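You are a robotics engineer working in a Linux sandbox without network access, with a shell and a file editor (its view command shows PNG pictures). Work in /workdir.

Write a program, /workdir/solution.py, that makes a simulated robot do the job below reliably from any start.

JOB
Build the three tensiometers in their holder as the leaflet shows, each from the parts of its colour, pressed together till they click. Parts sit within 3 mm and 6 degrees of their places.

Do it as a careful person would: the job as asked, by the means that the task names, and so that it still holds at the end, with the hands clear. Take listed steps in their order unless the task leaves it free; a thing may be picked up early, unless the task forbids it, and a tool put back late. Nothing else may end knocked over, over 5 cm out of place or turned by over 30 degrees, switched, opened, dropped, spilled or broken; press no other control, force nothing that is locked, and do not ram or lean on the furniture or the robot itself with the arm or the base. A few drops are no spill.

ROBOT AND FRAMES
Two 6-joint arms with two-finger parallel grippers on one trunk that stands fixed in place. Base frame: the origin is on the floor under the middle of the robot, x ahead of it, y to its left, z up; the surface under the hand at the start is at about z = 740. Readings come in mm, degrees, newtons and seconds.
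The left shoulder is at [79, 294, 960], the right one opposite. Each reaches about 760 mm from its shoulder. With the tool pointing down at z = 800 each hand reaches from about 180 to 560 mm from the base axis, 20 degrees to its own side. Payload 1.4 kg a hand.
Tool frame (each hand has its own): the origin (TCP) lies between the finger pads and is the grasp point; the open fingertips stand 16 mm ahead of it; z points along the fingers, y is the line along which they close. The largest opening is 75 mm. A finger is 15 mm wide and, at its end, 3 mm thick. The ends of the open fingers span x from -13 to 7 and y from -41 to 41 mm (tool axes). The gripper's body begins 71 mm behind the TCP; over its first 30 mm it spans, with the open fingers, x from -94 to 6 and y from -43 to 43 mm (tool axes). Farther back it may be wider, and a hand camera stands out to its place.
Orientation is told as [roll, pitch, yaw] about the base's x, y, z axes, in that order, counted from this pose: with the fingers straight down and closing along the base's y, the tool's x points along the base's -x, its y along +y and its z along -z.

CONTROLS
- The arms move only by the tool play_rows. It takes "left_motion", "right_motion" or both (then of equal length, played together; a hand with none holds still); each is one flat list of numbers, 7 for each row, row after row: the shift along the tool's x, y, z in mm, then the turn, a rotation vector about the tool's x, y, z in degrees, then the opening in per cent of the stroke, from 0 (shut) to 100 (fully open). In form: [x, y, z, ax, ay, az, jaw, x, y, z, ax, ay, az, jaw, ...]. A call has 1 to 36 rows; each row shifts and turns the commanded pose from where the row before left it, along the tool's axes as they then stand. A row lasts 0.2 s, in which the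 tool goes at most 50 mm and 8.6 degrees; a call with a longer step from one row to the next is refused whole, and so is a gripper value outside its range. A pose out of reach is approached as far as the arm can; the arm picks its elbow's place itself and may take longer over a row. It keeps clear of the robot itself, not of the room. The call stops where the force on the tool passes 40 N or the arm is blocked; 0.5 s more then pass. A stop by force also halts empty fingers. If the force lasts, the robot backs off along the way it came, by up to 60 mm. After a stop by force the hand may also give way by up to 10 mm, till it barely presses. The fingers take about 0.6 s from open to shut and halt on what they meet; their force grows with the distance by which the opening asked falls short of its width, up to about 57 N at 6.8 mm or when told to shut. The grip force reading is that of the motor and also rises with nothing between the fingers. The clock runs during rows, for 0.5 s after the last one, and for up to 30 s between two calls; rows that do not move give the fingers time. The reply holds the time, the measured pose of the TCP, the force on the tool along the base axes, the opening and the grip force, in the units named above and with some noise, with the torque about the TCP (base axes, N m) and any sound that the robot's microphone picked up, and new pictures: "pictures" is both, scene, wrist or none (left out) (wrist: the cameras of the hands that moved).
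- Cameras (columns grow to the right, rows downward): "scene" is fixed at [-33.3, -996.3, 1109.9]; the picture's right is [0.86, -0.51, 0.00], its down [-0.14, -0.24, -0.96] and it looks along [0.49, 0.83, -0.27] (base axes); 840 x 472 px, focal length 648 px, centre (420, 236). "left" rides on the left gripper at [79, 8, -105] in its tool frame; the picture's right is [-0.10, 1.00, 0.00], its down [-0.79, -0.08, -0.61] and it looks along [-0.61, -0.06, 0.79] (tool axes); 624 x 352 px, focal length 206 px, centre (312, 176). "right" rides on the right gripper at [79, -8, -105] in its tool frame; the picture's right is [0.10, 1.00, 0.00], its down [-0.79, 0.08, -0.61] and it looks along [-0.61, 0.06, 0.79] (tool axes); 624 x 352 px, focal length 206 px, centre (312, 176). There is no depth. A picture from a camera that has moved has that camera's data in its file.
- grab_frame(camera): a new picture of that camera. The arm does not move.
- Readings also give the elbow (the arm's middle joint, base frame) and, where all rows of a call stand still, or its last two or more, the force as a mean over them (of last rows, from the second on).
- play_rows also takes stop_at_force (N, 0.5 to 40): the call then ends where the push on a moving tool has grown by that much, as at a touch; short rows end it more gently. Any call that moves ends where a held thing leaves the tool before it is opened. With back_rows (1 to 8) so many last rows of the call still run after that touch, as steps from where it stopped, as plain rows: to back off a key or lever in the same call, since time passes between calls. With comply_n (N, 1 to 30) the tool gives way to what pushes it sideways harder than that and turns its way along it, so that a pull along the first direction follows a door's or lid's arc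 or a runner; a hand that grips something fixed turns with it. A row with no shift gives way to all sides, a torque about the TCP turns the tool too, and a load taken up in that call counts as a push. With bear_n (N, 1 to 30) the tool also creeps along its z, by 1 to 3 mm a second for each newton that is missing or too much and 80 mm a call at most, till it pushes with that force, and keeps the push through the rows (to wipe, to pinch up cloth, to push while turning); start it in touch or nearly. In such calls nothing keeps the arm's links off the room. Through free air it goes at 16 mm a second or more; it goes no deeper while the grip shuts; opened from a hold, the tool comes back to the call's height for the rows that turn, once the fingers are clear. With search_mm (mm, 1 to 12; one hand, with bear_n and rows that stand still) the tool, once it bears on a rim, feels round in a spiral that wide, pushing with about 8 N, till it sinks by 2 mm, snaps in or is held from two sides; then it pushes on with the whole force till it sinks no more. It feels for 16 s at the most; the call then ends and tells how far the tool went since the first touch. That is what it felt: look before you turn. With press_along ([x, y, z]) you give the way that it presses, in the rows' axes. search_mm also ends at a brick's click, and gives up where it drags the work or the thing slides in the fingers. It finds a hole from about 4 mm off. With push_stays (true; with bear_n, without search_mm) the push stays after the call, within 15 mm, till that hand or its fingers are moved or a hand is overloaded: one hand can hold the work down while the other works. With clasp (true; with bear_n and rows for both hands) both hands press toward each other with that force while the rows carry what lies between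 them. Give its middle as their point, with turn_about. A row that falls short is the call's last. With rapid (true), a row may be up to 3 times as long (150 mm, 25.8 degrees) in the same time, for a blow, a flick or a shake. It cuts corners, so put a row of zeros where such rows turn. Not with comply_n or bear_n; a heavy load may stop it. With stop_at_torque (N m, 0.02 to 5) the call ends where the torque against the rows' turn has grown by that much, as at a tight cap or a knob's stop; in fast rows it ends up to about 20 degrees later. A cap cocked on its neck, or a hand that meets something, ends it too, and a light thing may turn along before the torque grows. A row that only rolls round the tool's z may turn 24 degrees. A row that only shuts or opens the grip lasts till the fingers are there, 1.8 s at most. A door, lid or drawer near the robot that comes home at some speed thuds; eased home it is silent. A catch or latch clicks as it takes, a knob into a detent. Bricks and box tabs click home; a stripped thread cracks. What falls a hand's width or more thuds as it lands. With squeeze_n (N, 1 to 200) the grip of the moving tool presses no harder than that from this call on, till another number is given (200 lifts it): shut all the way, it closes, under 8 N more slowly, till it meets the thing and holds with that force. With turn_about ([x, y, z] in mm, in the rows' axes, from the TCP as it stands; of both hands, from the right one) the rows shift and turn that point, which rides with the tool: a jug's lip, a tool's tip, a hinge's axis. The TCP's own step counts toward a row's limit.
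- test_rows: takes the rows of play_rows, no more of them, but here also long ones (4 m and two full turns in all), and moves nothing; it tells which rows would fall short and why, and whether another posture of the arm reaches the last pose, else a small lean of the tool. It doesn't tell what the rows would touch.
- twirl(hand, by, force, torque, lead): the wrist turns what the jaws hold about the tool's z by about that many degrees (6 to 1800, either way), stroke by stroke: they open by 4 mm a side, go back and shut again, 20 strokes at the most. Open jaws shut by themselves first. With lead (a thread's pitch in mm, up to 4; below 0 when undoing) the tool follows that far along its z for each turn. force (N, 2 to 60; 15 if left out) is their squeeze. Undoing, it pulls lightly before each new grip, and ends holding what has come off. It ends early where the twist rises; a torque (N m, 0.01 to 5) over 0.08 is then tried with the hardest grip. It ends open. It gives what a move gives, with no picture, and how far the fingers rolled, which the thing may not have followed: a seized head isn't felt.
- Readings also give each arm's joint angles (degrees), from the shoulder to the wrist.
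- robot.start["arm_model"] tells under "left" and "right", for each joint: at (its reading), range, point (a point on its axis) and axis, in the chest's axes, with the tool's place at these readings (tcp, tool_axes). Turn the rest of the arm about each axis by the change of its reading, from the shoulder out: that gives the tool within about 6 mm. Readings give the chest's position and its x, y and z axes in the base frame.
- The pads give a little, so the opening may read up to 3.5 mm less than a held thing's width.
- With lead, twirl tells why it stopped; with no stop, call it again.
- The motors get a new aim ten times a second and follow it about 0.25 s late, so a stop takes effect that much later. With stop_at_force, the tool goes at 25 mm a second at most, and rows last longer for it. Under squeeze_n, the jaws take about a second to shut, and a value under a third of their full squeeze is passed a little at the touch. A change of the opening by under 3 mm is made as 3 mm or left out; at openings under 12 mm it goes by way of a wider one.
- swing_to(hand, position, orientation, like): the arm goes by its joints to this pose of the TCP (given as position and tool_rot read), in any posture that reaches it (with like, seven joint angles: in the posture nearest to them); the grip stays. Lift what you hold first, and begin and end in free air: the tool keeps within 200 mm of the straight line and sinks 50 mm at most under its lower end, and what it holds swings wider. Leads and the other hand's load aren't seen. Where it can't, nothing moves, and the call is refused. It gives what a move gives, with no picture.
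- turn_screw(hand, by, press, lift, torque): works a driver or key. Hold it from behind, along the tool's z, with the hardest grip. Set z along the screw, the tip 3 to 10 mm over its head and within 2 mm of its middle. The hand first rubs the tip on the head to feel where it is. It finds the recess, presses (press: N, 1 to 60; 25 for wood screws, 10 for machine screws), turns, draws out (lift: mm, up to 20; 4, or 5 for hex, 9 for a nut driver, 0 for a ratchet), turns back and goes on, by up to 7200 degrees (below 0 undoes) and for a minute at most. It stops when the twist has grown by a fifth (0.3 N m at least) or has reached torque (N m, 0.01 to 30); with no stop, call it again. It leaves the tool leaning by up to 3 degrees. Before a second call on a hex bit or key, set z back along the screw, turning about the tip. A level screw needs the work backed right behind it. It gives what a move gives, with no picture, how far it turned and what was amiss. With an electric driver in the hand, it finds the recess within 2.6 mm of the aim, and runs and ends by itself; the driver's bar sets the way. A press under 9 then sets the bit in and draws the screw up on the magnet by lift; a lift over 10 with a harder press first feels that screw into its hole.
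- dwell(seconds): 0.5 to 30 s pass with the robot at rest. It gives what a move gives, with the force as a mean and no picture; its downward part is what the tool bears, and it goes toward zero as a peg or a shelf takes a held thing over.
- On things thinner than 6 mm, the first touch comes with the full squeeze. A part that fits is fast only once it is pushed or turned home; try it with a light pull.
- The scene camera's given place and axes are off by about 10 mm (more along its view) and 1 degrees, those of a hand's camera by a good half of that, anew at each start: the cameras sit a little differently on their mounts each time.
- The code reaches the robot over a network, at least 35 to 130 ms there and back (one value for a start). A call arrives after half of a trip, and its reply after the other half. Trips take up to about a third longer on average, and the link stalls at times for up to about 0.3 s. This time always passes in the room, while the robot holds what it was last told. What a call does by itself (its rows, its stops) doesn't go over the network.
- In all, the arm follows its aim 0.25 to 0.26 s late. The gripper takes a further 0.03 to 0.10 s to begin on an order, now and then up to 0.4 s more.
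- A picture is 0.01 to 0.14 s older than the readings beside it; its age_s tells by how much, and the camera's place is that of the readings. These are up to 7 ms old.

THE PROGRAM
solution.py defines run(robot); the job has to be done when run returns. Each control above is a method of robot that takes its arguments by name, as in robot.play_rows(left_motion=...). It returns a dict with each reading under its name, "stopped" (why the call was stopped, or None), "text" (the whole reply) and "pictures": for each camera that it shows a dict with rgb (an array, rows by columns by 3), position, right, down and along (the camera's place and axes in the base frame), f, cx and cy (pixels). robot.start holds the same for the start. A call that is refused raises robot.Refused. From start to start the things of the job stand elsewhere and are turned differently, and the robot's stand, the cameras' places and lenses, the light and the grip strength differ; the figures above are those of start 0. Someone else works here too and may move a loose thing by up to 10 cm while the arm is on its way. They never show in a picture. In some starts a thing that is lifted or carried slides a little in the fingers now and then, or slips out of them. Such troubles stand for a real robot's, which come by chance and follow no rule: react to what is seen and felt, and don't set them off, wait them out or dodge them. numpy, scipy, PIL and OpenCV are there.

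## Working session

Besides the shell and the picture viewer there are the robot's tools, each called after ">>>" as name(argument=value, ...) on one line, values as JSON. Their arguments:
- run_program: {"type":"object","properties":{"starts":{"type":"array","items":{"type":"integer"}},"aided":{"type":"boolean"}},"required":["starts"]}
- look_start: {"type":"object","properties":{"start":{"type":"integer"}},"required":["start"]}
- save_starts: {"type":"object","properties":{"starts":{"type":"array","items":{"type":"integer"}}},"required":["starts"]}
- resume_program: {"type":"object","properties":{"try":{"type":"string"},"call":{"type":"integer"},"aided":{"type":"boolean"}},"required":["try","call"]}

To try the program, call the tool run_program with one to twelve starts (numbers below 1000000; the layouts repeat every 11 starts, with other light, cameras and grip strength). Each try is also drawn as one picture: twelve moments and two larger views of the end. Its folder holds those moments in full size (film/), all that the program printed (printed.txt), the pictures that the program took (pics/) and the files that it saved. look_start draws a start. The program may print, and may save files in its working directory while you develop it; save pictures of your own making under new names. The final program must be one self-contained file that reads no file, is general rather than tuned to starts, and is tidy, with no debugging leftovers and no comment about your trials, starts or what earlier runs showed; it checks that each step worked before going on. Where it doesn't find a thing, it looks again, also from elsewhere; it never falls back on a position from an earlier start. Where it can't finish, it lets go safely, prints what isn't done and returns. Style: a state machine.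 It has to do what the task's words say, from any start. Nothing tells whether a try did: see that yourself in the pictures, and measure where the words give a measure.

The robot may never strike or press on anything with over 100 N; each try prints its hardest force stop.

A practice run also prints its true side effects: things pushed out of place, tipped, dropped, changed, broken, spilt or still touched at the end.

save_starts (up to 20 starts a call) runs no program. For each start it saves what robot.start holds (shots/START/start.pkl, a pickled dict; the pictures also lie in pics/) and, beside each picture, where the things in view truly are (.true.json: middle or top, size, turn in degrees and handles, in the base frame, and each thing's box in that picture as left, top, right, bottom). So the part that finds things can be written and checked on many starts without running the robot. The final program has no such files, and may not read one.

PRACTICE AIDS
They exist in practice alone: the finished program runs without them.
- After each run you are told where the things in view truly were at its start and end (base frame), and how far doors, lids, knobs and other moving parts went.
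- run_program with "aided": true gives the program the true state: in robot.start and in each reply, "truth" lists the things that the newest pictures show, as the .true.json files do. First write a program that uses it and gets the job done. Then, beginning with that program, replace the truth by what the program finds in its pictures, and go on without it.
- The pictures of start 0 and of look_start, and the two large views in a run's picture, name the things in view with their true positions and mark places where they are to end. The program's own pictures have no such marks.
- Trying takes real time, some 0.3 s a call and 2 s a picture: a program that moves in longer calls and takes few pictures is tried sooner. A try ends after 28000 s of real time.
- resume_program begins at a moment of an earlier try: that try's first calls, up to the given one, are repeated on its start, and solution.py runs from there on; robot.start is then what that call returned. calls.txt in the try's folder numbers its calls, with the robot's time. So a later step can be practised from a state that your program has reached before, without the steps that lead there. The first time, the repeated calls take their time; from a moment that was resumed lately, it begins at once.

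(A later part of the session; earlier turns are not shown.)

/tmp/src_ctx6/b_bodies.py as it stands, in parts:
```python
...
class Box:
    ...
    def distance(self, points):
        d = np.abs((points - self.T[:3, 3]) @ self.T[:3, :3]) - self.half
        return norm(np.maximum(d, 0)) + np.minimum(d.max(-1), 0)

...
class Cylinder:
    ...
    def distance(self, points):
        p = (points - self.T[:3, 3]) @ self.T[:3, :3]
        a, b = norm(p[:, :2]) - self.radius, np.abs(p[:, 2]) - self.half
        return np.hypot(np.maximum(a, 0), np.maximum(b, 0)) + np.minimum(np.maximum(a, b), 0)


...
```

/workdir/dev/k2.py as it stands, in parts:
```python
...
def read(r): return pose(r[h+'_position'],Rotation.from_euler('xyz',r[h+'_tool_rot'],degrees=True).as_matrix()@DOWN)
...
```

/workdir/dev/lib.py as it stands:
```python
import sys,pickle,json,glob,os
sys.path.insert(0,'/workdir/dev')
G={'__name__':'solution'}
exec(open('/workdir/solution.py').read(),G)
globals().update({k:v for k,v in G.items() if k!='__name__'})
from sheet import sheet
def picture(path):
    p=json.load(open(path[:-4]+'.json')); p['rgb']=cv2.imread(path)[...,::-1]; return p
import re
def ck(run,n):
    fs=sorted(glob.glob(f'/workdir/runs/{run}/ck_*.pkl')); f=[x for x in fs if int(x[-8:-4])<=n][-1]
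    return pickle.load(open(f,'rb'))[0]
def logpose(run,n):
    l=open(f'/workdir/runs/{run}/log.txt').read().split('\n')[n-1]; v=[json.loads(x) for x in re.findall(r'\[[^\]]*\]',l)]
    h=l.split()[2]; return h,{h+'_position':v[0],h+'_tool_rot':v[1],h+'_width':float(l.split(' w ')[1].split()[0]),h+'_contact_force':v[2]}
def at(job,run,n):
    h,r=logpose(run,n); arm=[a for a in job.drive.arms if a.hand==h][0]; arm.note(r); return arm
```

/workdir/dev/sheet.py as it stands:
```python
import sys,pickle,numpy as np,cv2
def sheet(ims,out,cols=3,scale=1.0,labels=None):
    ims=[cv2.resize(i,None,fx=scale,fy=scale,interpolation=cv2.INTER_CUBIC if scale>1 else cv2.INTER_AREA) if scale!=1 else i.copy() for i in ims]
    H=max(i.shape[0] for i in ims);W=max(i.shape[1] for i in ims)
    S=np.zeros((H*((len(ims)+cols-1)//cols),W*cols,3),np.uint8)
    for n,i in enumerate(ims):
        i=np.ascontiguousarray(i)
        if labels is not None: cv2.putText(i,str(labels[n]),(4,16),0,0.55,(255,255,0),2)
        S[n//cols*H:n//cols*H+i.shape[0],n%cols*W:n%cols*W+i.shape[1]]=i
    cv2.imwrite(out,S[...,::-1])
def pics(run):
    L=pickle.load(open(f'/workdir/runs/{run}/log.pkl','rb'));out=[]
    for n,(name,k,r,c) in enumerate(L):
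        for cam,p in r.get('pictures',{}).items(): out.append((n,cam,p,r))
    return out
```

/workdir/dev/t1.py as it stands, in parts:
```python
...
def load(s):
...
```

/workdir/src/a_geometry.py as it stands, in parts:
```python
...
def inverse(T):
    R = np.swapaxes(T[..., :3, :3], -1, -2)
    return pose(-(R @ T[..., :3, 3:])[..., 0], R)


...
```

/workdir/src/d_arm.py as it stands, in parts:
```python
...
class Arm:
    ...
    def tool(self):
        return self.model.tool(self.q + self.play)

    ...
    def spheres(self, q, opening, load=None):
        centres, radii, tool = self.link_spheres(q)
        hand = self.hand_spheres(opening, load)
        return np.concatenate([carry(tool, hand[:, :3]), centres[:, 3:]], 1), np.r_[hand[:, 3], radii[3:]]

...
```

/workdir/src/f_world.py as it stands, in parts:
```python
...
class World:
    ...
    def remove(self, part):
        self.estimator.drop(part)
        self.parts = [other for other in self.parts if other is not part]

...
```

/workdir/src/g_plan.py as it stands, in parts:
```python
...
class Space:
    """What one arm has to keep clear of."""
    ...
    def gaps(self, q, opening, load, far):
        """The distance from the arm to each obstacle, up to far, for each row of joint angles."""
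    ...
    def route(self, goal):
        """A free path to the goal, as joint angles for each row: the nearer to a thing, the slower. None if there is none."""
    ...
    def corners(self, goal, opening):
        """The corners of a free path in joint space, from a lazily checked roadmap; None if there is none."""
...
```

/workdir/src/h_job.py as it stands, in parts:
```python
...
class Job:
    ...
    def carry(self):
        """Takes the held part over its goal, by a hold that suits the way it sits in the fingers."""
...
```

```bash
cd /workdir; ls runs/036_start49 | grep -v -E '^(L|ck_|load_)'; ls runs/036_start49/film; sed -n 127,158p runs/036_start49/log.txt | cut -c1-170; cat dev/ls.py; python dev/ls.py 036_start49 18,19,20,21,22,24
```

```text
calls.txt
dev.txt
film
film.png
log.txt
pics
printed.txt
solution.py
00_0s.png
01_28s.png
02_66s.png
03_93s.png
04_150s.png
05_217s.png
06_288s.png
07_412s.png
08_516s.png
09_645s.png
10_882s.png
11_946s.png
127 279.1 left 2 [472.5, -158.8, 843.6] [-1.0, -61.2, -49.9] w 37.8 g 0.0 F [2.1, -2.9, -0.5]  
128 288.2 left 36 [610.0, 281.9, 952.8] [-43.5, -3.4, 79.0] w 33.9 g 0.1 F [0.9, -0.7, 0.6]  
129 293.6 left 24 [455.2, 382.3, 826.2] [0.0, 10.9, 117.2] w 33.9 g 0.1 F [-0.7, -0.3, 1.2]  
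130 294.6 left 2 [455.2, 382.2, 826.2] [0.1, 10.9, 117.2] w 33.9 g 0.1 F [1.4, 0.0, 1.0]  
131 296.2 left 4 [455.2, 381.3, 783.3] [0.1, 10.9, 117.2] w 33.9 g 0.1 F [0.1, -0.8, 1.6]  
132 297.2 left 2 [454.2, 382.1, 781.6] [0.5, 11.1, 117.7] w 33.9 g 0.0 F [-0.6, -0.2, 0.8]  
133 298.2 left 2 [454.2, 382.1, 781.6] [0.5, 11.1, 117.7] w 33.9 g 0.1 F [0.1, -0.9, 1.2]  
134 300.0 left 5 [454.5, 383.1, 760.4] [0.1, 11.3, 117.7] w 33.9 g 0.2 F [-0.3, -1.2, 1.6]  
135 301.2 left 2 [454.6, 382.3, 760.4] [0.1, 11.3, 117.4] w 18.7 g 54.8 F [-0.6, -0.8, 1.0]  
136 303.0 left 6 [454.2, 382.3, 803.7] [0.2, 11.3, 117.4] w 18.7 g 55.5 F [0.0, 0.4, -1.8]  
137 304.1 left 2 [454.3, 382.3, 803.7] [0.2, 11.3, 117.4] w 18.7 g 55.1 F [0.2, -0.9, -0.7]  
138 312.1 left 36 [604.0, 216.4, 884.8] [-49.8, -48.9, 56.4] w 18.7 g 55.2 F [2.7, 0.3, -3.8]  
139 317.7 left 25 [504.4, -10.4, 900.0] [-4.0, -82.6, -26.8] w 18.7 g 55.2 F [0.9, -0.1, -0.8]  
140 318.7 left 2 [504.4, -10.4, 900.0] [-3.9, -82.6, -26.9] w 18.7 g 54.4 F [1.2, -0.3, 0.5]  
141 320.4 left 4 [508.2, -11.3, 880.2] [-5.5, -82.3, -25.4] w 18.7 g 55.6 F [-2.8, 0.9, -2.4]  
142 321.5 left 2 [508.2, -11.6, 879.9] [-6.0, -82.3, -25.1] w 18.7 g 55.0 F [-0.4, -0.7, 0.8]  
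143 322.8 left 2 [509.7, -10.5, 878.5] [-3.2, -81.5, -27.7] w 18.7 g 54.7 F [-1.3, -0.1, -2.4]  
144 323.9 left 2 [509.9, -11.0, 879.0] [-0.9, -81.2, -30.1] w 18.7 g 54.9 F [-0.3, -0.2, -2.3]  
145 325.1 left 3 [510.6, -10.4, 870.8] [-0.9, -81.3, -30.0] w 18.7 g 54.6 F [-2.1, 0.6, 1.4]  
146 326.1 left 2 [510.9, -10.4, 865.8] [-1.0, -81.3, -29.9] w 18.7 g 54.9 F [-1.1, 1.3, 2.3]  
147 327.2 left 2 [507.4, -11.4, 863.5] [0.7, -82.2, -31.8] w 18.7 g 55.6 F [1.1, -0.1, 5.4]  
148 328.2 left 2 [508.0, -11.1, 862.0] [2.0, -82.0, -33.0] w 18.7 g 55.0 F [-1.0, 0.5, 6.9]  
149 329.2 left 2 [507.5, -9.9, 859.2] [2.5, -81.4, -33.5] w 18.7 g 55.2 F [-0.4, -0.2, 11.5]  
150 330.2 left 2 [505.1, -10.3, 856.2] [1.6, -80.7, -32.6] w 18.7 g 55.0 F [0.9, 0.8, 11.1]  
151 331.3 left 2 [504.3, -9.3, 854.2] [2.2, -80.1, -33.3] w 18.7 g 54.9 F [1.2, -0.2, 15.9]  
152 333.1 left 6 [507.3, -11.2, 866.4] [2.7, -82.9, -33.6] w 18.7 g 55.2 F [-0.7, 1.5, -0.4]  
153 334.1 left 2 [507.3, -11.3, 866.3] [2.7, -82.9, -33.6] w 19.1 g 9.6 F [0.7, 0.4, -0.5]  
154 340.1 left 27 [506.9, -10.4, 866.1] [2.8, -82.7, -33.7] w 19.1 g 8.9 F [1.3, -1.8, -1.3]  
155 341.2 left 2 [507.1, -11.4, 865.9] [2.7, -82.8, -33.7] w 19.1 g 9.3 F [0.6, -1.2, -1.0]  
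156 342.4 left 2 [507.1, -10.5, 865.7] [3.3, -82.8, -33.9] w 34.3 g 0.1 F [-0.3, 0.1, -0.1]  
157 344.4 left 7 [471.7, 10.5, 914.0] [3.6, -82.9, -34.4] w 34.3 g 0.0 F [2.7, -1.0, -1.0]  
158 345.4 left 2 [471.6, 10.5, 914.0] [3.6, -82.9, -34.4] w 34.3 g 0.0 F [1.6, -2.6, -1.4]  
import sys,cv2; sys.path.insert(0,'/workdir/dev'); from sheet import sheet
run=sys.argv[1]; ns=[int(x) for x in sys.argv[2].split(',')]; sc=float(sys.argv[3]) if len(sys.argv)>3 else .5
sheet([cv2.imread(f'/workdir/runs/{run}/L{n:03d}.jpg')[...,::-1] for n in ns],'/workdir/v/s.png',cols=int(sys.argv[4]) if len(sys.argv)>4 else 2,scale=sc,labels=ns)
```

View /workdir/v/s.png

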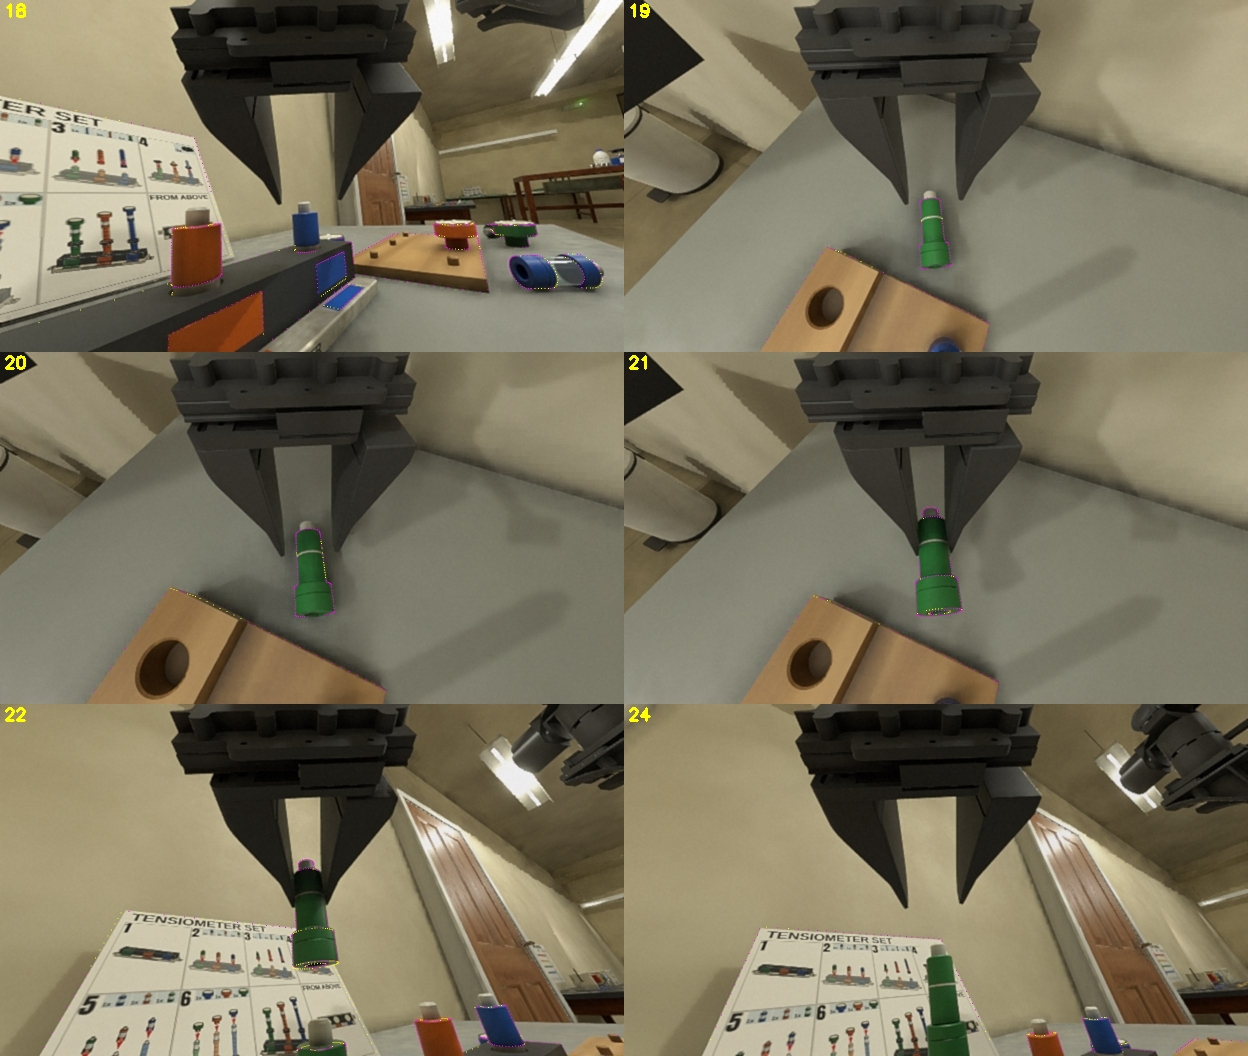

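```bash
cd /workdir; cat dev/r1.py; python dev/ls.py 036_start49 25,26,27,28,29,30; sed -n 135,141p runs/036_start49/calls.txt | cut -c1-400; grep -n "blue shaft" -r runs/036_start49/printed.txt | head
```

```text
exec(open('/workdir/dev/lib.py').read())
run='029_start38'; job=ck(run,132); w=job.world
arm=at(job,run,141); goal=arm.q.copy(); arm=at(job,run,140); arm.play=np.zeros(6)
rec=pickle.load(open(f'runs/{run}/load_024.pkl','rb'))
p=[p for p in w.parts if str(p)=='green shaft'][0]; w.remove(p); arm.load=p.at(rec['result'])
sp=Space(w,arm,other_parked=False); c=sp.route(goal); print(arm.q,c)
k=6+[str(t) for t in w.things].index('blue shaft'); q0=arm.q
for q1 in c:
    qs=np.linspace(q0,q1,30); g=sp.gaps(qs,arm.opening,arm.load,60)
    print(g[:,k].round()); q0=q1
    cen,rad=arm.spheres(qs,arm.opening,arm.load); i=g[:,k].argmin()
    d=np.min([s.distance(cen[i]) for s in sp.groups[k]],0)-rad; j=d.argmin(); print(i,j,len(rad),cen[i,j],rad[j],carry(inverse(arm.model.tool(qs[i])),cen[i,j]))
135 301.2 s play_rows
136 303.0 s play_rows
137 304.1 s play_rows
138 312.1 s play_rows
139 317.7 s play_rows
140 318.7 s play_rows
141 320.4 s play_rows
```

View /workdir/v/s.png

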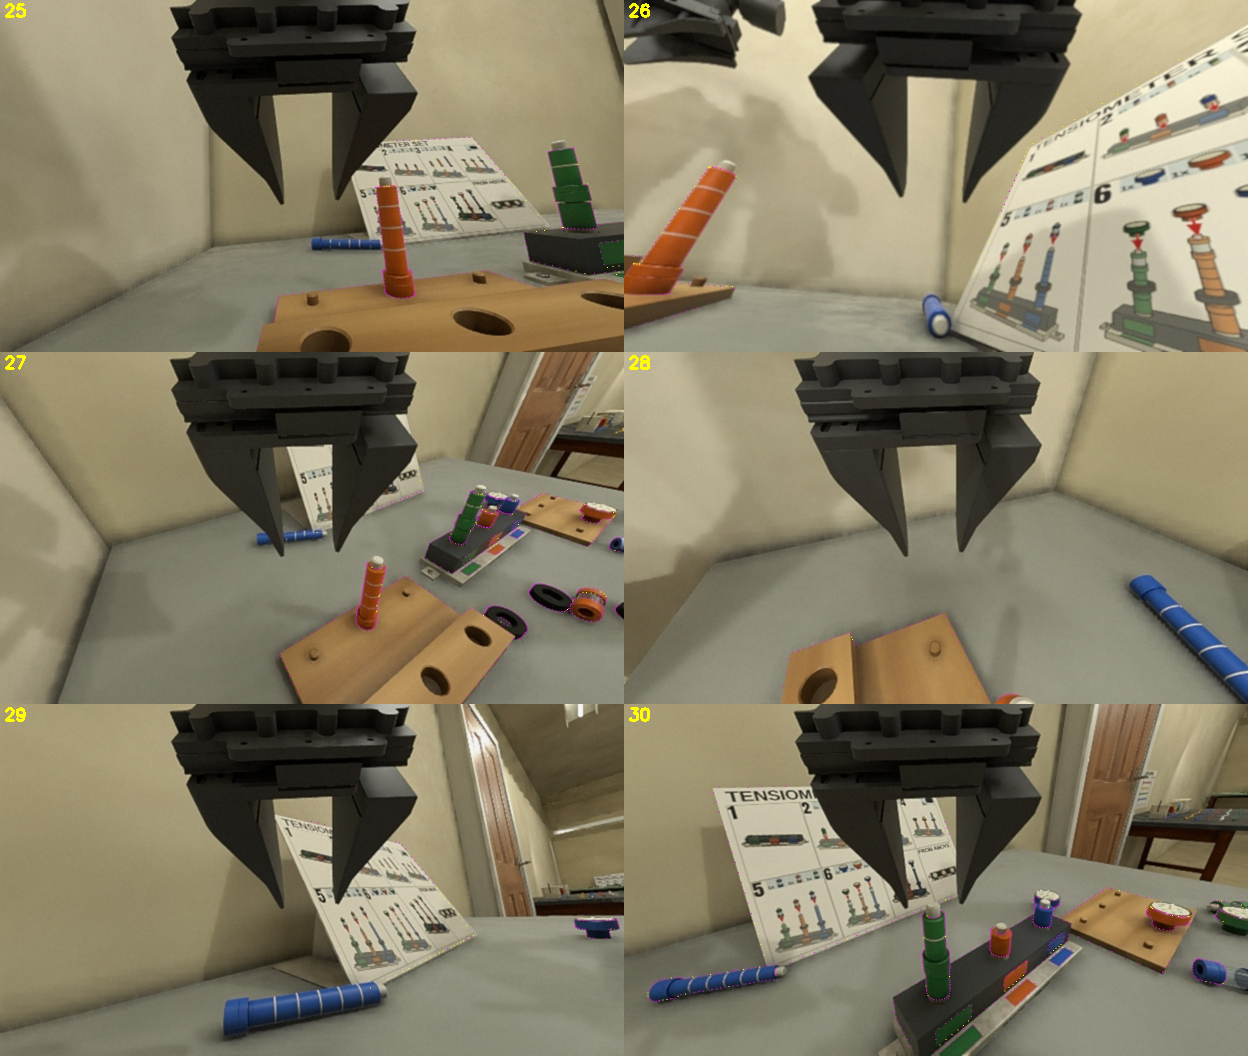

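```bash
cd /workdir; cat > dev/r2.py <<'E'
exec(open('/workdir/dev/lib.py').read())
run='036_start49'; job=ck(run,127); w=job.world
arm=at(job,run,139); goal=arm.q.copy(); arm=at(job,run,137); arm.play=np.zeros(6)
rec=pickle.load(open(f'runs/{run}/load_021.pkl','rb'))
p=[p for p in w.parts if str(p)=='green shaft'][0]; w.remove(p); arm.load=p.at(rec['result'])
sp=Space(w,arm,other_parked=False); c=sp.corners(goal,arm.opening); print(c)
b=[t for t in w.things if str(t)=='blue shaft'][0]; print(b.T, b.length)
k=6+[str(t) for t in w.things].index('blue shaft')
qs=sp.route(goal); print(len(qs))
g=sp.gaps(qs,arm.opening,arm.load,90)
cen,rad=arm.spheres(qs,arm.opening,arm.load)
for i in range(0,40,1):
    d=np.min([s.distance(cen[i]) for s in sp.groups[k]],0)-rad; j=d.argmin()
    print(i,qs[i].round(),arm.model.tool(qs[i])[:3,3].round(),round(d[j]),j,len(rad),cen[i,j].round(),rad[j],carry(inverse(arm.model.tool(qs[i])),cen[i,j]).round())
E
python dev/r2.py
```

```text
[[ 22.6  36.9 100.3  42.  -11.3 -94.9]
 [ 19.9  32.3 103.   21.4  -2.3 -71.7]
 [-14.4  22.7 102.3 -35.1  -0.2 -45.5]
 [-36.6  33.2 125.4 -61.2   5.7  -1.3]]
[[ -1.   -0.2  -0.  503.2]
 [  0.2  -1.   -0.  289.8]
 [  0.   -0.    1.  751.6]
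 [  0.    0.    0.    1. ]] 150.0
60
0 [ 22.  36. 101.  40. -10. -92.] [460. 386. 805.] 31 165 319 [483. 319. 927.] 8.0 [  92.    1. -107.]
1 [ 22.  36. 101.  38. -10. -90.] [463. 388. 806.] 31 165 319 [481. 317. 927.] 8.0 [  92.    1. -107.]
2 [ 22.  35. 101.  36.  -9. -88.] [469. 391. 808.] 30 165 319 [479. 314. 926.] 8.0 [  92.    1. -107.]
3 [ 22.  35. 101.  34.  -8. -86.] [473. 393. 809.] 30 165 319 [477. 313. 926.] 8.0 [  92.    1. -107.]
4 [ 21.  35. 102.  32.  -7. -83.] [479. 396. 812.] 30 165 319 [475. 311. 925.] 8.0 [  92.    1. -107.]
5 [ 21.  34. 102.  29.  -6. -81.] [485. 399. 815.] 30 165 319 [473. 310. 923.] 8.0 [  92.    1. -107.]
6 [ 21.  34. 102.  28.  -5. -79.] [489. 402. 817.] 30 165 319 [472. 309. 922.] 8.0 [  92.    1. -107.]
7 [ 20.  33. 102.  25.  -4. -76.] [495. 405. 820.] 30 165 319 [470. 309. 921.] 8.0 [  92.    1. -107.]
8 [ 20.  33. 103.  23.  -3. -73.] [501. 408. 824.] 30 165 319 [469. 309. 919.] 8.0 [  92.    1. -107.]
9 [ 20.  32. 103.  21.  -2. -72.] [505. 411. 827.] 30 165 319 [468. 309. 917.] 8.0 [  92.    1. -107.]
10 [ 19.  32. 103.  20.  -2. -71.] [511. 407. 830.] 27 165 319 [470. 305. 919.] 8.0 [  92.    1. -107.]
11 [ 18.  32. 103.  19.  -2. -71.] [517. 403. 834.] 25 165 319 [471. 300. 920.] 8.0 [  92.    1. -107.]
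12 [ 18.  32. 103.  18.  -2. -70.] [523. 398. 837.] 24 165 319 [473. 296. 921.] 8.0 [  92.    1. -107.]
13 [ 17.  31. 103.  17.  -2. -69.] [529. 394. 841.] 22 165 319 [475. 292. 922.] 8.0 [  92.    1. -107.]
14 [ 16.  31. 103.  15.  -2. -69.] [534. 390. 845.] 22 165 319 [477. 288. 923.] 8.0 [  92.    1. -107.]
15 [ 15.  31. 103.  14.  -2. -68.] [540. 385. 848.] 22 165 319 [478. 283. 924.] 8.0 [  92.    1. -107.]
16 [ 15.  31. 103.  13.  -2. -68.] [545. 380. 852.] 23 165 319 [480. 279. 925.] 8.0 [  92.    1. -107.]
17 [ 14.  31. 103.  12.  -2. -67.] [551. 375. 857.] 25 165 319 [481. 274. 927.] 8.0 [  92.    1. -107.]
18 [ 13.  30. 103.  10.  -2. -67.] [556. 370. 861.] 27 165 319 [483. 270. 928.] 8.0 [  92.    1. -107.]
19 [ 12.  30. 103.   9.  -2. -66.] [561. 365. 865.] 28 169 319 [472. 270. 921.] 8.0 [  90.   17. -107.]
20 [ 12.  30. 103.   8.  -2. -65.] [566. 360. 870.] 30 169 319 [474. 266. 922.] 8.0 [  90.   17. -107.]
21 [ 11.  30. 103.   7.  -2. -65.] [571. 354. 874.] 32 169 319 [476. 262. 923.] 8.0 [  90.   17. -107.]
22 [ 10.  30. 103.   5.  -2. -64.] [576. 349. 879.] 34 169 319 [478. 258. 924.] 8.0 [  90.   17. -107.]
23 [  9.  29. 103.   4.  -2. -64.] [580. 343. 884.] 37 169 319 [479. 254. 926.] 8.0 [  90.   17. -107.]
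24 [  8.  29. 103.   2.  -2. -63.] [587. 334. 891.] 35 192 319 [510. 343. 926.] 19.0 [ -4.  32. -78.]
25 [  8.  29. 103.   1.  -2. -62.] [591. 328. 896.] 33 192 319 [514. 338. 929.] 19.0 [ -4.  32. -78.]
26 [  6.  29. 103.  -1.  -1. -61.] [597. 319. 904.] 31 192 319 [519. 330. 934.] 19.0 [ -4.  32. -78.]
27 [  5.  28. 103.  -3.  -1. -61.] [603. 310. 912.] 31 192 319 [524. 323. 939.] 19.0 [ -4.  32. -78.]
28 [  5.  28. 103.  -4.  -1. -60.] [606. 303. 917.] 33 192 319 [527. 317. 943.] 19.0 [ -4.  32. -78.]
29 [  3.  28. 103.  -6.  -1. -59.] [611. 294. 925.] 36 192 319 [532. 309. 949.] 19.0 [ -4.  32. -78.]
30 [  3.  28. 103.  -7.  -1. -59.] [614. 287. 931.] 39 192 319 [534. 304. 952.] 19.0 [ -4.  32. -78.]
31 [  2.  27. 103.  -9.  -1. -58.] [619. 277. 940.] 45 192 319 [538. 296. 958.] 19.0 [ -4.  32. -78.]
32 [  1.  27. 103. -11.  -1. -57.] [622. 266. 949.] 52 192 319 [542. 287. 964.] 19.0 [ -4.  32. -78.]
33 [ -1.  27. 103. -12.  -1. -56.] [626. 256. 958.] 60 192 319 [546. 279. 971.] 19.0 [ -4.  32. -78.]
34 [ -2.  26. 103. -14.  -1. -55.] [629. 245. 967.] 69 192 319 [549. 270. 977.] 19.0 [ -4.  32. -78.]
35 [ -3.  26. 103. -17.  -1. -54.] [632. 231. 979.] 81 192 319 [552. 258. 986.] 19.0 [ -4.  32. -78.]
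36 [ -5.  25. 102. -19.  -1. -53.] [634. 216. 992.] 94 192 319 [555. 246. 995.] 19.0 [ -4.  32. -78.]
37 [ -6.  25. 102. -22.  -1. -52.] [ 636.  202. 1005.] 107 192 319 [ 558.  234. 1005.] 19.0 [ -4.  32. -78.]
38 [ -8.  25. 102. -24.  -1. -51.] [ 637.  187. 1018.] 121 192 319 [ 559.  221. 1014.] 19.0 [ -4.  32. -78.]
39 [ -9.  24. 102. -27.  -1. -49.] [ 636.  172. 1032.] 135 192 319 [ 561.  209. 1024.] 19.0 [ -4.  32. -78.]
```

```bash
cd /workdir; cat > dev/r3.py <<'E'
exec(open('/workdir/dev/lib.py').read())
run='036_start49'; job=ck(run,127); w=job.world
rec=pickle.load(open(f'runs/{run}/load_021.pkl','rb'))
arm=at(job,run,139); arm.model.values[:]=rec['values']
for n in (137,138,139): arm=at(job,run,n); print(n,arm.q)
arm=at(job,run,139); goal=arm.q.copy(); arm=at(job,run,138); mid=arm.q.copy(); arm=at(job,run,137); arm.play=np.zeros(6)
p=[p for p in w.parts if str(p)=='green shaft'][0]; w.remove(p); arm.load=p.at(rec['result'])
sp=Space(w,arm,other_parked=False); 
rng=np.random.default_rng(1)
for t in range(8):
    c=sp.corners(goal+rng.normal(size=6)*0.3*(t>0),arm.opening); print(c[1:-1].round().tolist())
k=6+[str(t) for t in w.things].index('blue shaft')
qs=np.linspace(arm.q,mid,36)
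cen,rad=arm.spheres(qs,arm.opening,arm.load)
for i in range(0,36,2):
    d=np.min([s.distance(cen[i]) for s in sp.groups[k]],0)-rad; j=d.argmin()
    print(i,qs[i].round(),arm.model.tool(qs[i])[:3,3].round(),round(d[j]),j,len(rad),cen[i,j].round(),rad[j],carry(inverse(arm.model.tool(qs[i])),cen[i,j]).round())
E
python dev/r3.py
```

```text
137 [ 22.6  36.9 100.3  42.  -11.3 -94.9]
138 [ -7.9  31.1 113.8 -29.6   6.1 -36.6]
139 [-36.6  33.2 125.4 -61.2   5.7  -1.3]
[[20.0, 32.0, 103.0, 21.0, -2.0, -72.0], [-14.0, 23.0, 102.0, -35.0, -0.0, -45.0]]
[[20.0, 32.0, 103.0, 21.0, -2.0, -72.0], [-15.0, 23.0, 102.0, -35.0, -0.0, -45.0]]
[[20.0, 32.0, 103.0, 21.0, -2.0, -72.0], [-15.0, 23.0, 102.0, -35.0, -0.0, -46.0]]
[[20.0, 32.0, 103.0, 21.0, -2.0, -72.0], [-15.0, 23.0, 102.0, -35.0, -0.0, -45.0]]
[[20.0, 32.0, 103.0, 21.0, -2.0, -72.0], [-15.0, 22.0, 102.0, -35.0, -0.0, -45.0]]
[[20.0, 32.0, 103.0, 21.0, -2.0, -72.0], [-14.0, 23.0, 102.0, -35.0, -0.0, -45.0]]
[[20.0, 32.0, 103.0, 21.0, -2.0, -72.0], [-15.0, 22.0, 102.0, -35.0, -0.0, -46.0]]
[[20.0, 32.0, 103.0, 21.0, -2.0, -72.0], [-14.0, 23.0, 102.0, -35.0, -0.0, -46.0]]
0 [ 23.  37. 100.  42. -11. -95.] [452. 385. 804.] 33 165 319 [484. 323. 927.] 8.0 [  92.    1. -107.]
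2 [ 21.  37. 101.  38. -10. -92.] [463. 378. 803.] 25 165 319 [482. 309. 924.] 8.0 [  92.    1. -107.]
4 [ 19.  36. 102.  34.  -9. -88.] [473. 372. 802.] 20 165 319 [479. 296. 921.] 8.0 [  92.    1. -107.]
6 [ 17.  36. 103.  30.  -8. -85.] [484. 365. 802.] 20 165 319 [476. 283. 917.] 8.0 [  92.    1. -107.]
8 [ 16.  36. 103.  26.  -7. -82.] [494. 358. 803.] 13 205 319 [500. 313. 803.] 0.5 [45.  1.  4.]
10 [ 14.  35. 104.  22.  -6. -78.] [505. 350. 805.] 5 204 319 [501. 305. 798.] 0.5 [45.  7.  6.]
12 [ 12.  35. 105.  17.  -5. -75.] [515. 342. 807.] -2 203 319 [506. 298. 792.] 0.5 [45. 12. 11.]
14 [ 10.  35. 106.  13.  -4. -72.] [525. 334. 810.] 0 203 319 [514. 291. 792.] 0.5 [45. 12. 11.]
16 [  9.  34. 106.   9.  -3. -68.] [534. 325. 813.] 7 190 319 [523. 319. 897.] 19.0 [ -4. -32. -78.]
18 [  7.  34. 107.   5.  -2. -65.] [544. 315. 818.] -2 191 319 [501. 316. 883.] 19.0 [ -4.  -0. -78.]
20 [  5.  34. 108.   1.  -1. -62.] [553. 305. 823.] -13 191 319 [507. 306. 886.] 19.0 [ -4.   0. -78.]
22 [  3.  33. 109.  -3.  -0. -58.] [561. 295. 829.] -19 191 319 [511. 295. 889.] 19.0 [ -4.   0. -78.]
24 [  2.  33. 110.  -7.   1. -55.] [569. 284. 835.] -15 192 319 [496. 302. 874.] 19.0 [ -4.  32. -78.]
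26 [ -0.  33. 110. -11.   2. -52.] [577. 273. 843.] -26 192 319 [503. 293. 878.] 19.0 [ -4.  32. -78.]
28 [ -2.  32. 111. -15.   3. -48.] [583. 262. 851.] -21 192 319 [508. 284. 883.] 19.0 [ -4.  32. -78.]
30 [ -4.  32. 112. -19.   4. -45.] [589. 250. 860.] -10 192 319 [514. 274. 888.] 19.0 [ -4.  32. -78.]
32 [ -5.  32. 113. -23.   5. -42.] [595. 238. 869.] 1 192 319 [519. 264. 894.] 19.0 [ -4.  32. -78.]
34 [ -7.  31. 113. -28.   6. -38.] [599. 226. 879.] 13 192 319 [523. 254. 901.] 19.0 [ -4.  32. -78.]
```

```bash
cd /workdir; cat >> dev/r3.py <<'E'
b=[t for t in w.things if str(t)=='blue shaft'][0]; w.remove(b)
sp=Space(w,arm,other_parked=False); qs=sp.route(goal); print(len(qs), qs[33:38].round())
E
python dev/r3.py | tail -6; sed -n '/^\[146 /,/^\[155 /p' runs/036_start49/dev.txt; sed -n '/^\[180 /,/^\[191 /p' runs/036_start49/dev.txt; cat src/c_vision.py | sed -n 1,200p
```

```text
34 [ -7.  31. 113. -28.   6. -38.] [599. 226. 879.] 13 192 319 [523. 254. 901.] 19.0 [ -4.  32. -78.]
59 [[ -7.  31. 113. -27.   6. -39.]
 [ -8.  31. 114. -29.   6. -37.]
 [ -9.  31. 114. -31.   7. -35.]
 [-10.  31. 114. -33.   7. -34.]
 [-11.  31. 115. -35.   7. -32.]]
[146 326s r389] press 
      push 0.0 4N h -1.6 [ 1.  -0.4  0.1  0.1  0.5 -0.2] [ 1. -0.  5.]   
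      push 0.0 8N h -3.2 [ 1.6 -0.1  0.1  0.3  0.5 -0.1] [-1.  0.  7.]   
      push 0.0 12N h -6.1 [ 1.2  1.1  0.2  0.7  1.  -0.1] [-0. -0. 12.]   
      push 0.0 16N h -9.3 [-1.1  0.7  0.4  1.   1.7 -0.1] [ 1.  1. 11.]   
      push 0.0 20N h -11.4 [-1.9  1.7  0.6  1.4  2.1 -0.2] [ 1. -0. 16.]   
      push 0.0 0N h 1.4 [ 0.8 -0.2 -0.1 -0.1 -0.3 -0.1] [-1.  2. -0.]   
[152 333s r396] plumb 
[155 341s r405] leave 
[180 422s r471] press 
      push 0.0 4N h -0.6 [-0.9 -0.6 -0.  -0.3 -0.  -0.2] [-6.  5.  3.]   
      push 0.0 8N h -1.6 [-1.5 -0.8  0.   0.   0.3 -0.2] [0. 1. 8.]   
      push 0.0 12N h -2.5 [-1.3  0.2  0.   0.1  0.4  0.1] [ 3. -2. 12.]   
      push 0.0 16N h -3.3 [-2.8  1.2  0.1  0.2  0.6 -0. ] [ 2. -1. 14.]   
      push 0.0 20N h -4.5 [-3.4  1.8  0.1  0.4  0.7  0. ] [ 2. -1. 17.]   
      push 0.0 24N h -6.8 [-5.   2.1  0.1  0.6  1.2 -0. ] [ 2. -0. 19.]   
      push 0.0 28N h -8.8 [-5.4  3.4  0.2  0.8  1.4  0.2] [ 0.  1. 20.] snap  
      push 0.0 0N h -0.1 [ 0.1 -0.7  0.   0.   0.3  0.3] [-4.  3. -1.]   
[188 432s r481] plumb 
[191 440s r489] leave 
from b_bodies import *  #DEV


# ---------------------------------------------------------------- pictures and edge fitting

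class View:
    """One picture with its camera pose and maps that tell which surface each pixel may show."""

    def __init__(self, picture, rig, opening, other_arm, light):
        self.rig, self.opening, self.other_arm = rig, opening, other_arm
        self.rgb = picture["rgb"].astype(np.float32)
        self.f, self.c = picture["f"], np.array([picture["cx"], picture["cy"]]) - 0.5
        u, _, vt = np.linalg.svd(np.c_[picture["right"], picture["down"], picture["along"]])
        self.given = pose(picture["position"], u @ vt)
        self.height, self.width = self.rgb.shape[:2]
        self.hidden = np.zeros((self.height, self.width), np.uint8)
        self.play = np.zeros(6)
        self.light, self.maps = light, {}
        self.depth = self.surface = None
        self.place()
        self.mask()
        self.classify()

    def place(self):
        self.T = self.rig.camera(self, self.rig.values, self.play)

    @property
    def eye(self):
        return self.T[:3, 3]

    def project(self, points):
        P = (points - self.eye) @ self.T[:3, :3]
        return self.c + self.f * P[..., :2] / np.maximum(P[..., 2:], 1e-3), P[..., 2]

    def rays(self, uv):
        return np.c_[(uv - self.c) / self.f, np.ones(len(uv))] @ self.T[:3, :3].T

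    def on_plane(self, uv, z):
        rays = self.rays(np.atleast_2d(uv))
        return self.eye + rays * (z - self.eye[2]) / np.minimum(rays[:, 2:], -1e-3)

    def shows(self, uv, border=3):
        ok = ((uv > border) & (uv < [self.width - 1 - border, self.height - 1 - border])).all(-1)
        i = np.rint(uv[ok]).astype(int)
        ok[ok] = self.hidden[i[:, 1], i[:, 0]] == 0
        return ok

    def hide(self, points, pad):
        """Masks the convex hull of some points."""
        uv, depth = self.project(points)
        if (depth > 1).sum() >= 3:
            hull = cv2.convexHull(np.rint(np.clip(uv[depth > 1], -4000, 4000)).astype(np.int32))
            cv2.fillConvexPoly(self.hidden, hull, 1)
            cv2.polylines(self.hidden, [hull], True, 1, 2 * pad + 1)

    def mask(self):
        """Hides the pixels that show the robot itself."""
        tool, opening = self.T @ inverse(self.rig.mount()), self.opening
        self.hidden[:] = 0
        self.hide_spheres(*self.other_arm)
        self.hide(carry(tool, PALM), 3)
        for side in (1, -1):
            self.hide(carry(tool, finger_points(FINGER_TIP, side, opening)), 2)
            self.hide(carry(tool, finger_points(FINGER_ROOT, side, opening)), 3)
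        bar = grid([9, -5], [-opening / 2 - 20, max(opening / 2, 38 - opening / 2)], [-57, -70])
        self.hide(carry(tool, bar * [1, -SIDE[self.rig.hand], 1]), 3)

    def classify(self):
        """Takes the bare bench as neutral grey and works out the surface maps."""
        uv, depth = self.project(grid(np.arange(330, 660, 8), np.arange(-520, 360, 8), [TABLE]))
        i = np.rint(uv[self.shows(uv) & (depth > 0)]).astype(int)
        seen = self.rgb[i[:, 1], i[:, 0]]
        if len(seen) > 300 or self.light is None:
            tint = np.log((seen[:, [0, 2]] + 4) / (seen[:, 1:2] + 4))
            grey = (np.abs(tint - [0.07, -0.19]) < 0.22).all(1) & (seen[:, 1] > 0.6 * np.percentile(seen[:, 1], 75))
            if grey.sum() > 0.4 * len(seen) or self.light is None:
                self.light = np.median(seen[grey] if grey.any() else seen, 0)
        r, g, b = np.moveaxis(np.log(self.rgb * (128 / self.light) + 8), 2, 0)
        red, blue = r - g, b - g
        bright = np.log(self.rgb.mean(2) * (128 / self.light.mean()) + 8) - np.float32(np.log(136))
        lit = ramp(np.maximum(np.maximum(r, g), b), 3.3, 3.7)
        tint = np.maximum(np.abs(red), 0.6 * np.abs(blue))
        self.maps = {GREEN: ramp(np.minimum(-red, 0.1 - blue), 0.16, 0.4) * lit,
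                     ORANGE: ramp(red, 0.41, 0.57) * lit,
                     BLUE: ramp(np.minimum(blue, (blue - red) / 1.7), 0.24, 0.44) * lit,
                     BLACK: ramp(bright, -0.6, -0.95) * ramp(tint, 0.4, 0.25),
                     WHITE: ramp(bright, 0.0, 0.25) * ramp(tint, 0.25, 0.15),
                     WOOD: ramp(red, 0.1, 0.18) * ramp(red, 0.55, 0.43) * ramp(blue, -0.15, -0.27) * lit,
                     OTHER: ramp(tint, 0.14, 0.08) * ramp(np.abs(bright + 0.1), 0.55, 0.4),
                     DARK: -bright / 0.55}

    def hide_spheres(self, centres, radii):
        uv, depth = self.project(centres)
        for centre, d, radius in zip(uv, depth, radii):
            off = norm(centre - self.c) / self.f
            if d > 0.6 * radius and off < 4:
                size = self.f * radius / d * np.hypot(1, off)
                cv2.circle(self.hidden, tuple(int(c) for c in centre), int(size), 1, -1)

    def render(self, body, pad=0, clip=True):
        """The window (left, top, right, bottom) that a body covers, with its depth and surface there."""
        uv, depth = self.project(body.outline())
        size = np.array([self.width, self.height])
        low, high = np.floor(uv.min(0)).astype(int) - pad, np.ceil(uv.max(0)).astype(int) + pad + 1
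        if depth.max() < 20 or (high <= 0).any() or (low >= size).any() or (not clip and depth.min() < 40):
            return None
        if clip:
            low, high = np.maximum(low, 0), np.minimum(high, size)
        pixels = grid(np.arange(low[1], high[1]), np.arange(low[0], high[0]))[:, ::-1]
        depth, surface = body.cast(self.eye, self.rays(pixels))
        return (*low, *high), depth.reshape((high - low)[::-1]), surface.reshape((high - low)[::-1])

    def paint(self, bodies, afresh=False):
        """Keeps a record of which pixels the known bodies account for."""
        if afresh:
            self.depth = np.full(self.hidden.shape, 1e5, np.float32)
            self.surface = np.zeros(self.hidden.shape, np.uint8)
        for (x0, y0, x1, y1), depth, surface in filter(None, map(self.render, bodies)):
            nearer = depth < self.depth[y0:y1, x0:x1]
            self.depth[y0:y1, x0:x1][nearer] = depth[nearer]
            self.surface[y0:y1, x0:x1][nearer] = surface[nearer]

    def telling(self, colour):
        """The pixels that can tell of a new thing of this colour."""
        alike = (DARK, HOLE, BLACK, PAPER) if colour == BLACK else (colour, PAPER)
        taken = cv2.dilate(np.isin(self.surface, alike).astype(np.uint8), np.ones((5, 5), np.uint8))
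        return ((taken | self.hidden) == 0).astype(np.float32)

    def read_at(self, image, points, behind=6.0):
        """A map's values at some points of the room, and which of these points are in sight."""
        uv, depth = self.project(points)
        seen = self.shows(uv) & (depth > 20)
        x, y = np.rint(np.where(seen[:, None], uv, 0)).astype(int).T
        seen &= self.depth[y, x] > depth - behind
        return image[y, x] * seen, seen

    def sample(self, image, uv):
        uv = uv.astype(np.float32)
        return cv2.remap(image, uv[..., 0], uv[..., 1], cv2.INTER_LINEAR, borderMode=cv2.BORDER_REPLICATE)

    def locate(self, uv, normals, surfaces, reach):
        """Seeks along each normal where the surface ends; gives offsets in pixels and which were found."""
        d = np.arange(-reach - 2.5, reach + 2.6, 0.5)
        lines = uv[:, None] + d[:, None] * normals[:, None]
        values = np.zeros(lines.shape[:2])
        for surface in np.unique(surfaces):
            image = self.maps[DARK if surface in (BLACK, HOLE, PAPER) else surface]
            values[surfaces == surface] = self.sample(image, lines[surfaces == surface]) * (-1.5 if surface == PAPER else 1)
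        total = np.cumsum(np.c_[np.zeros(len(values)), values], 1)
        j = np.arange(5, len(d) - 5)
        gain = (total[:, j] - total[:, j - 5] - total[:, j + 6] + total[:, j + 1]) / 5
        gain = np.minimum(gain, 0.8 + 0.2 * gain)
        best = (gain - 0.15 * (d[j] / reach) ** 2).argmax(1)
        offset, found = d[j][best], gain[np.arange(len(best)), best] > 0.35
        across = np.arange(-2.5, 2.6, 0.5)
        for _ in range(2):
            strip = self.sample(self.rgb, uv[:, None] + (offset[:, None] + across)[..., None] * normals[:, None])
            outer = strip[:, -2:].mean(1)
            jump = strip[:, :2].mean(1) - outer
            contrast = (jump * jump).sum(1) + 1e-6
            share = ((strip - outer[:, None]) * jump[:, None]).sum(2) / contrast[:, None]
            offset = offset + np.clip(0.5 * (share[:, 2:-2] - 0.5).sum(1), -1.2, 1.2)
        return offset, found & (contrast > 150) & self.shows(uv + offset[:, None] * normals)

    def locate_any(self, uv, normals, reach):
        """Seeks along each normal the nearest clear change of colour; gives offsets in pixels and which were found."""
        d = np.arange(-reach - 1, reach + 1.1, 0.5)
        lines, aside = uv[:, None] + d[:, None] * normals[:, None], (normals[:, ::-1] * [1, -1])[:, None]
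        strip = np.mean([self.sample(self.rgb, lines + k * aside) for k in (-1, 0, 1)], 0)
        slope = norm(strip[:, 2:] - strip[:, :-2])
        before, here, after = slope[:, :-2], slope[:, 1:-1], slope[:, 2:]
        gain = ramp(here / (norm(strip[:, 2:-2]) + 60), 0.05, 0.15) * (here > before) * (here >= after)
        best = np.arange(len(uv)), (gain * (1 - 0.6 * (d[2:-2] / reach) ** 2)).argmax(1)
        offset = (d[2:-2] + 0.25 * (before - after) / np.minimum(before - 2 * here + after, -1e-6))[best]
        return offset, (gain[best] > 0) & self.shows(uv + offset[:, None] * normals)

    def normals(self, points, directions):
        uv = self.project(points)[0]
        t = unit(self.project(points + 0.2 * directions)[0] - uv)
        return np.c_[-t[:, 1], t[:, 0]]

    def in_front(self, body, things):
        """Those things that may stand in the line of sight to a body."""
        to_body = body.centre - self.eye
        near = []
        for thing in things:
            to_thing = thing.centre - self.eye
            spread = np.degrees(np.arcsin(min(body.size / norm(to_body), 1)) + np.arcsin(min(thing.size / norm(to_thing), 1)))
            if thing is not body and norm(to_thing) - thing.size < norm(to_body) + body.size \
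                    and angle(to_body, to_thing) < spread:
                near.append(thing)
        return near


class Sighting:
    """Points on a body's edges and the places in a picture where those edges were found."""

    NOISE, BIAS, SHIFT, ENOUGH = 0.3, 0.18, 0.08, 20

    def __init__(self, view, body, points, uv, normals, surfaces, reach):
```

```bash
cd /workdir; grep -n "collar" runs/036_start48/dev.txt | cut -c1-150; awk '/approach drip collar/{n++} n>=3' runs/036_start48/dev.txt | head -64 | cut -c1-170
```

```text
5:[32 93s r188] approach drip collar at [ 604. -108.  746.] t0 right lean 45 h13 cost 1.0 open 56 -> [ 299. -634.  746.] t0
9:[37 134s r206] search ['drip collar']
166:[231 495s r540] approach drip collar at [ 392. -106.  745.] t0 left lean 38 h13 cost 0.8 open 56 -> STACK
183:[253 542s r582] approach drip collar at [406. -39. 746.] t0 right lean 38 h13 cost 0.8 open 56 -> STACK
201:[276 592s r625] approach drip collar at [ 603. -108.  745.] t0 right lean 30 h13 cost 3.6 open 49 -> STACK
250:[338 726s r756] search ['drip collar']
273:[382 905s r922] search ['drip collar']
298:[430 1098s r1097] search ['drip collar']
324:[480 1294s r1271] search ['drip collar']
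453:[656 1714s r1642] search ['blue gauge', 'drip collar']
486:[697 1793s r1718] search ['drip collar']
508:[738 1959s r1864] search ['drip collar']
531:[782 2135s r2021] search ['drip collar']
557:[832 2331s r2181] search ['drip collar']
586:[880 2526s r2351] search ['drip collar']
607:[920 2688s r2492] search ['drip collar']
630:[964 2865s r2641] search ['drip collar']
656:[1014 3064s r2804] search ['drip collar']
684:not done: the blue tensiometer's collar
[253 542s r582] approach drip collar at [406. -39. 746.] t0 right lean 38 h13 cost 0.8 open 56 -> STACK
   look 47 target [67 67] c [406.4 -39.4 745.5] t0.2
   look 48 target [70 70] c [406.5 -39.3 745.4] t0.1
[259 558s r592] grasp 
   look 49 load 0.83 d [ 0.2 -0.3  0.2  0.2] lean 38
[262 563s r597] carry w 39.1
[263 569s r603] line_up 
   look 50 target [79 90] c [ 504.7 -114.6  839.1] t0.3 load 0.83 d [ 0.2 -0.3  0.2  0.4] lean 38
   look 51 target [ 96 114] c [ 504.4 -114.8  838.8] t0.1 load 0.84 d [ 0.2 -0.2  0.2  0.4] lean 38
[268 575s r609] thread 
      push 63.5 0N h 63.7 [-0.1 -0.5 -0.  -0.  -0.  -0.2] [-5. -2. -1.]   
      push 53.5 0N h 54.3 [-0.  -0.3 -0.  -0.  -0.1 -0.2] [3. 1. 1.]   
      push 28.5 0N h 28.6 [ 0.1 -0.6 -0.  -0.1 -0.  -0.2] [-6. -3. -0.]   
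      push 11.0 0N h 11.2 [-0.2 -0.4 -0.  -0.1 -0.  -0.2] [-7. -3.  1.]   
[273 588s r621] leave 
   look 52 target [ 93 102] c [ 505.  -114.8  839.3] t0.4
   check 67/67 share 0.69 at 0.0 [ 0.5  0.9 -1.5] 0.6
[276 592s r625] choose 
[276 592s r625] approach drip collar at [ 603. -108.  745.] t0 right lean 30 h13 cost 3.6 open 49 -> STACK
   look 53 target [83 89] c [ 603.  -108.1  745. ] t0.1
   look 54 target [79 81] c [ 603.3 -108.2  745. ] t0.1
[281 605s r634] grasp 
   look 55 load 0.71 d [ 2.3 -0.2  1.4 -1.6] lean 29
[284 610s r638] carry w 39.6
[285 617s r645] line_up 
   look 56 target [78 89] c [ 502.7 -209.9  859.1] t0.2 load 0.57 d [ 2.2 -0.2  1.4 -1. ] lean 29
   look 57 target [ 83 105] c [ 502.4 -210.   859. ] t0.2 load 0.63 d [ 2.1 -0.3  1.3 -1.2] lean 29
[290 624s r652] thread 
      push 109.8 0N h 116.2 [ 7.2  1.9 -0.4  0.9 -2.4 -0. ] [ 3.  1. 10.]   
      push 137.0 0N h 131.8 [-7.  -1.8  0.3 -0.3  1.9 -0. ] [-4. -0. -2.]   
[293 634s r662] try_again 
[294 635s r664] carry w 40.3
[295 637s r666] line_up 
   look 58 target [78 91] c [ 502.8 -209.9  858.8] t0.2 load 0.21 d [ 1.2 -0.3  0.5 -0.5] lean 30
   look 59 target [ 81 107] c [ 502.5 -209.9  858. ] t0.0 load 0.33 d [ 1.5 -0.1  0.7  0.9] lean 31
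[299 642s r673] thread 
      push 110.3 0N h 115.7 [ 5.9  1.6 -0.3  0.  -1.8 -0.2] [-0.  1. 12.]   
      push 137.0 0N h 130.4 [-4.4 -0.5  0.2 -0.5  1.5  0. ] [-4. -0. -2.]   
[302 652s r685] try_again 
[303 654s r686] carry w 40.3
[304 657s r690] line_up 
   look 60 target [79 88] c [ 502.7 -209.   858.6] t0.3 load 0.35 d [ 0.8  0.1  0.9 -0.7] lean 29
   look 61 target [ 84 107] c [ 501.5 -209.9  858.1] t0.8 load 0.38 d [ 1.1  0.2  0.9 -0.9] lean 29
[311 666s r699] thread 
      push 110.5 0N h 114.9 [ 4.5  1.8 -0.2  0.6 -1.6  0. ] [-1.  0.  8.]   
      push 100.5 0N h 105.4 [ 4.8  2.  -0.3  0.6 -1.7  0.2] [ 1. -0. 10.]   
      push 75.5 0N h 73.1 [-3.3 -1.5  0.  -0.1  0.4  0.1] [-6.  0. -2.]  stopped in row 7 (right hand): the held thing left the tool; the commanded pose is now the measur
setback: stopped in row 7 (right hand): the held thing left the tool; the commanded pose is now the measured one
[315 677s r710] recover 
   look 62 load 0.31 d [-0.  -0.3  0.5 -0.7] lean 29
[318 681s r716] carry w 38.2
[319 685s r719] line_up 
   look 63 target [81 98] c [ 502.4 -209.   859. ] t0.2 load 0.05 d [2.  0.8 0.5 2.6] lean 33
   look 64 target [76 93] c [ 502.4 -208.6  858.5] t0.5 load 0.14 d [ 0.4 -0.8  0.5  1.4] lean 32
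[325 693s r728] thread 
      push 104.6 0N h 102.7 [-0.6 -0.1  0.  -0.1  0.3 -0.1] [ 3. -1.  0.]   
      push 94.6 0N h 93.6 [-0.7  0.4  0.   0.   0.2 -0.1] [6. 0. 1.]   
      push 69.6 0N h 70.5 [-1.8  1.7 -0.1  0.7  0.2  0.1] [ 0. -0.  2.]   
      push 51.0 0N h 54.8 [ 2.3  2.5 -0.2  0.9 -0.4  0.2] [-4.  0.  3.]   
[330 706s r740] leave 
   look 65 target [71 93] c [ 502.4 -208.9  859.1] t0.3
   check 23/74 share 0.55 at 124.0 [ -0.1   2.2 119.7] 18.9
   look 66 target [66 90] c [ 503.5 -210.   858.7] t0.6
   check 44/134 share 0.50 at 104.0 [ -3.2  -1.7 107.2] 6.4
```

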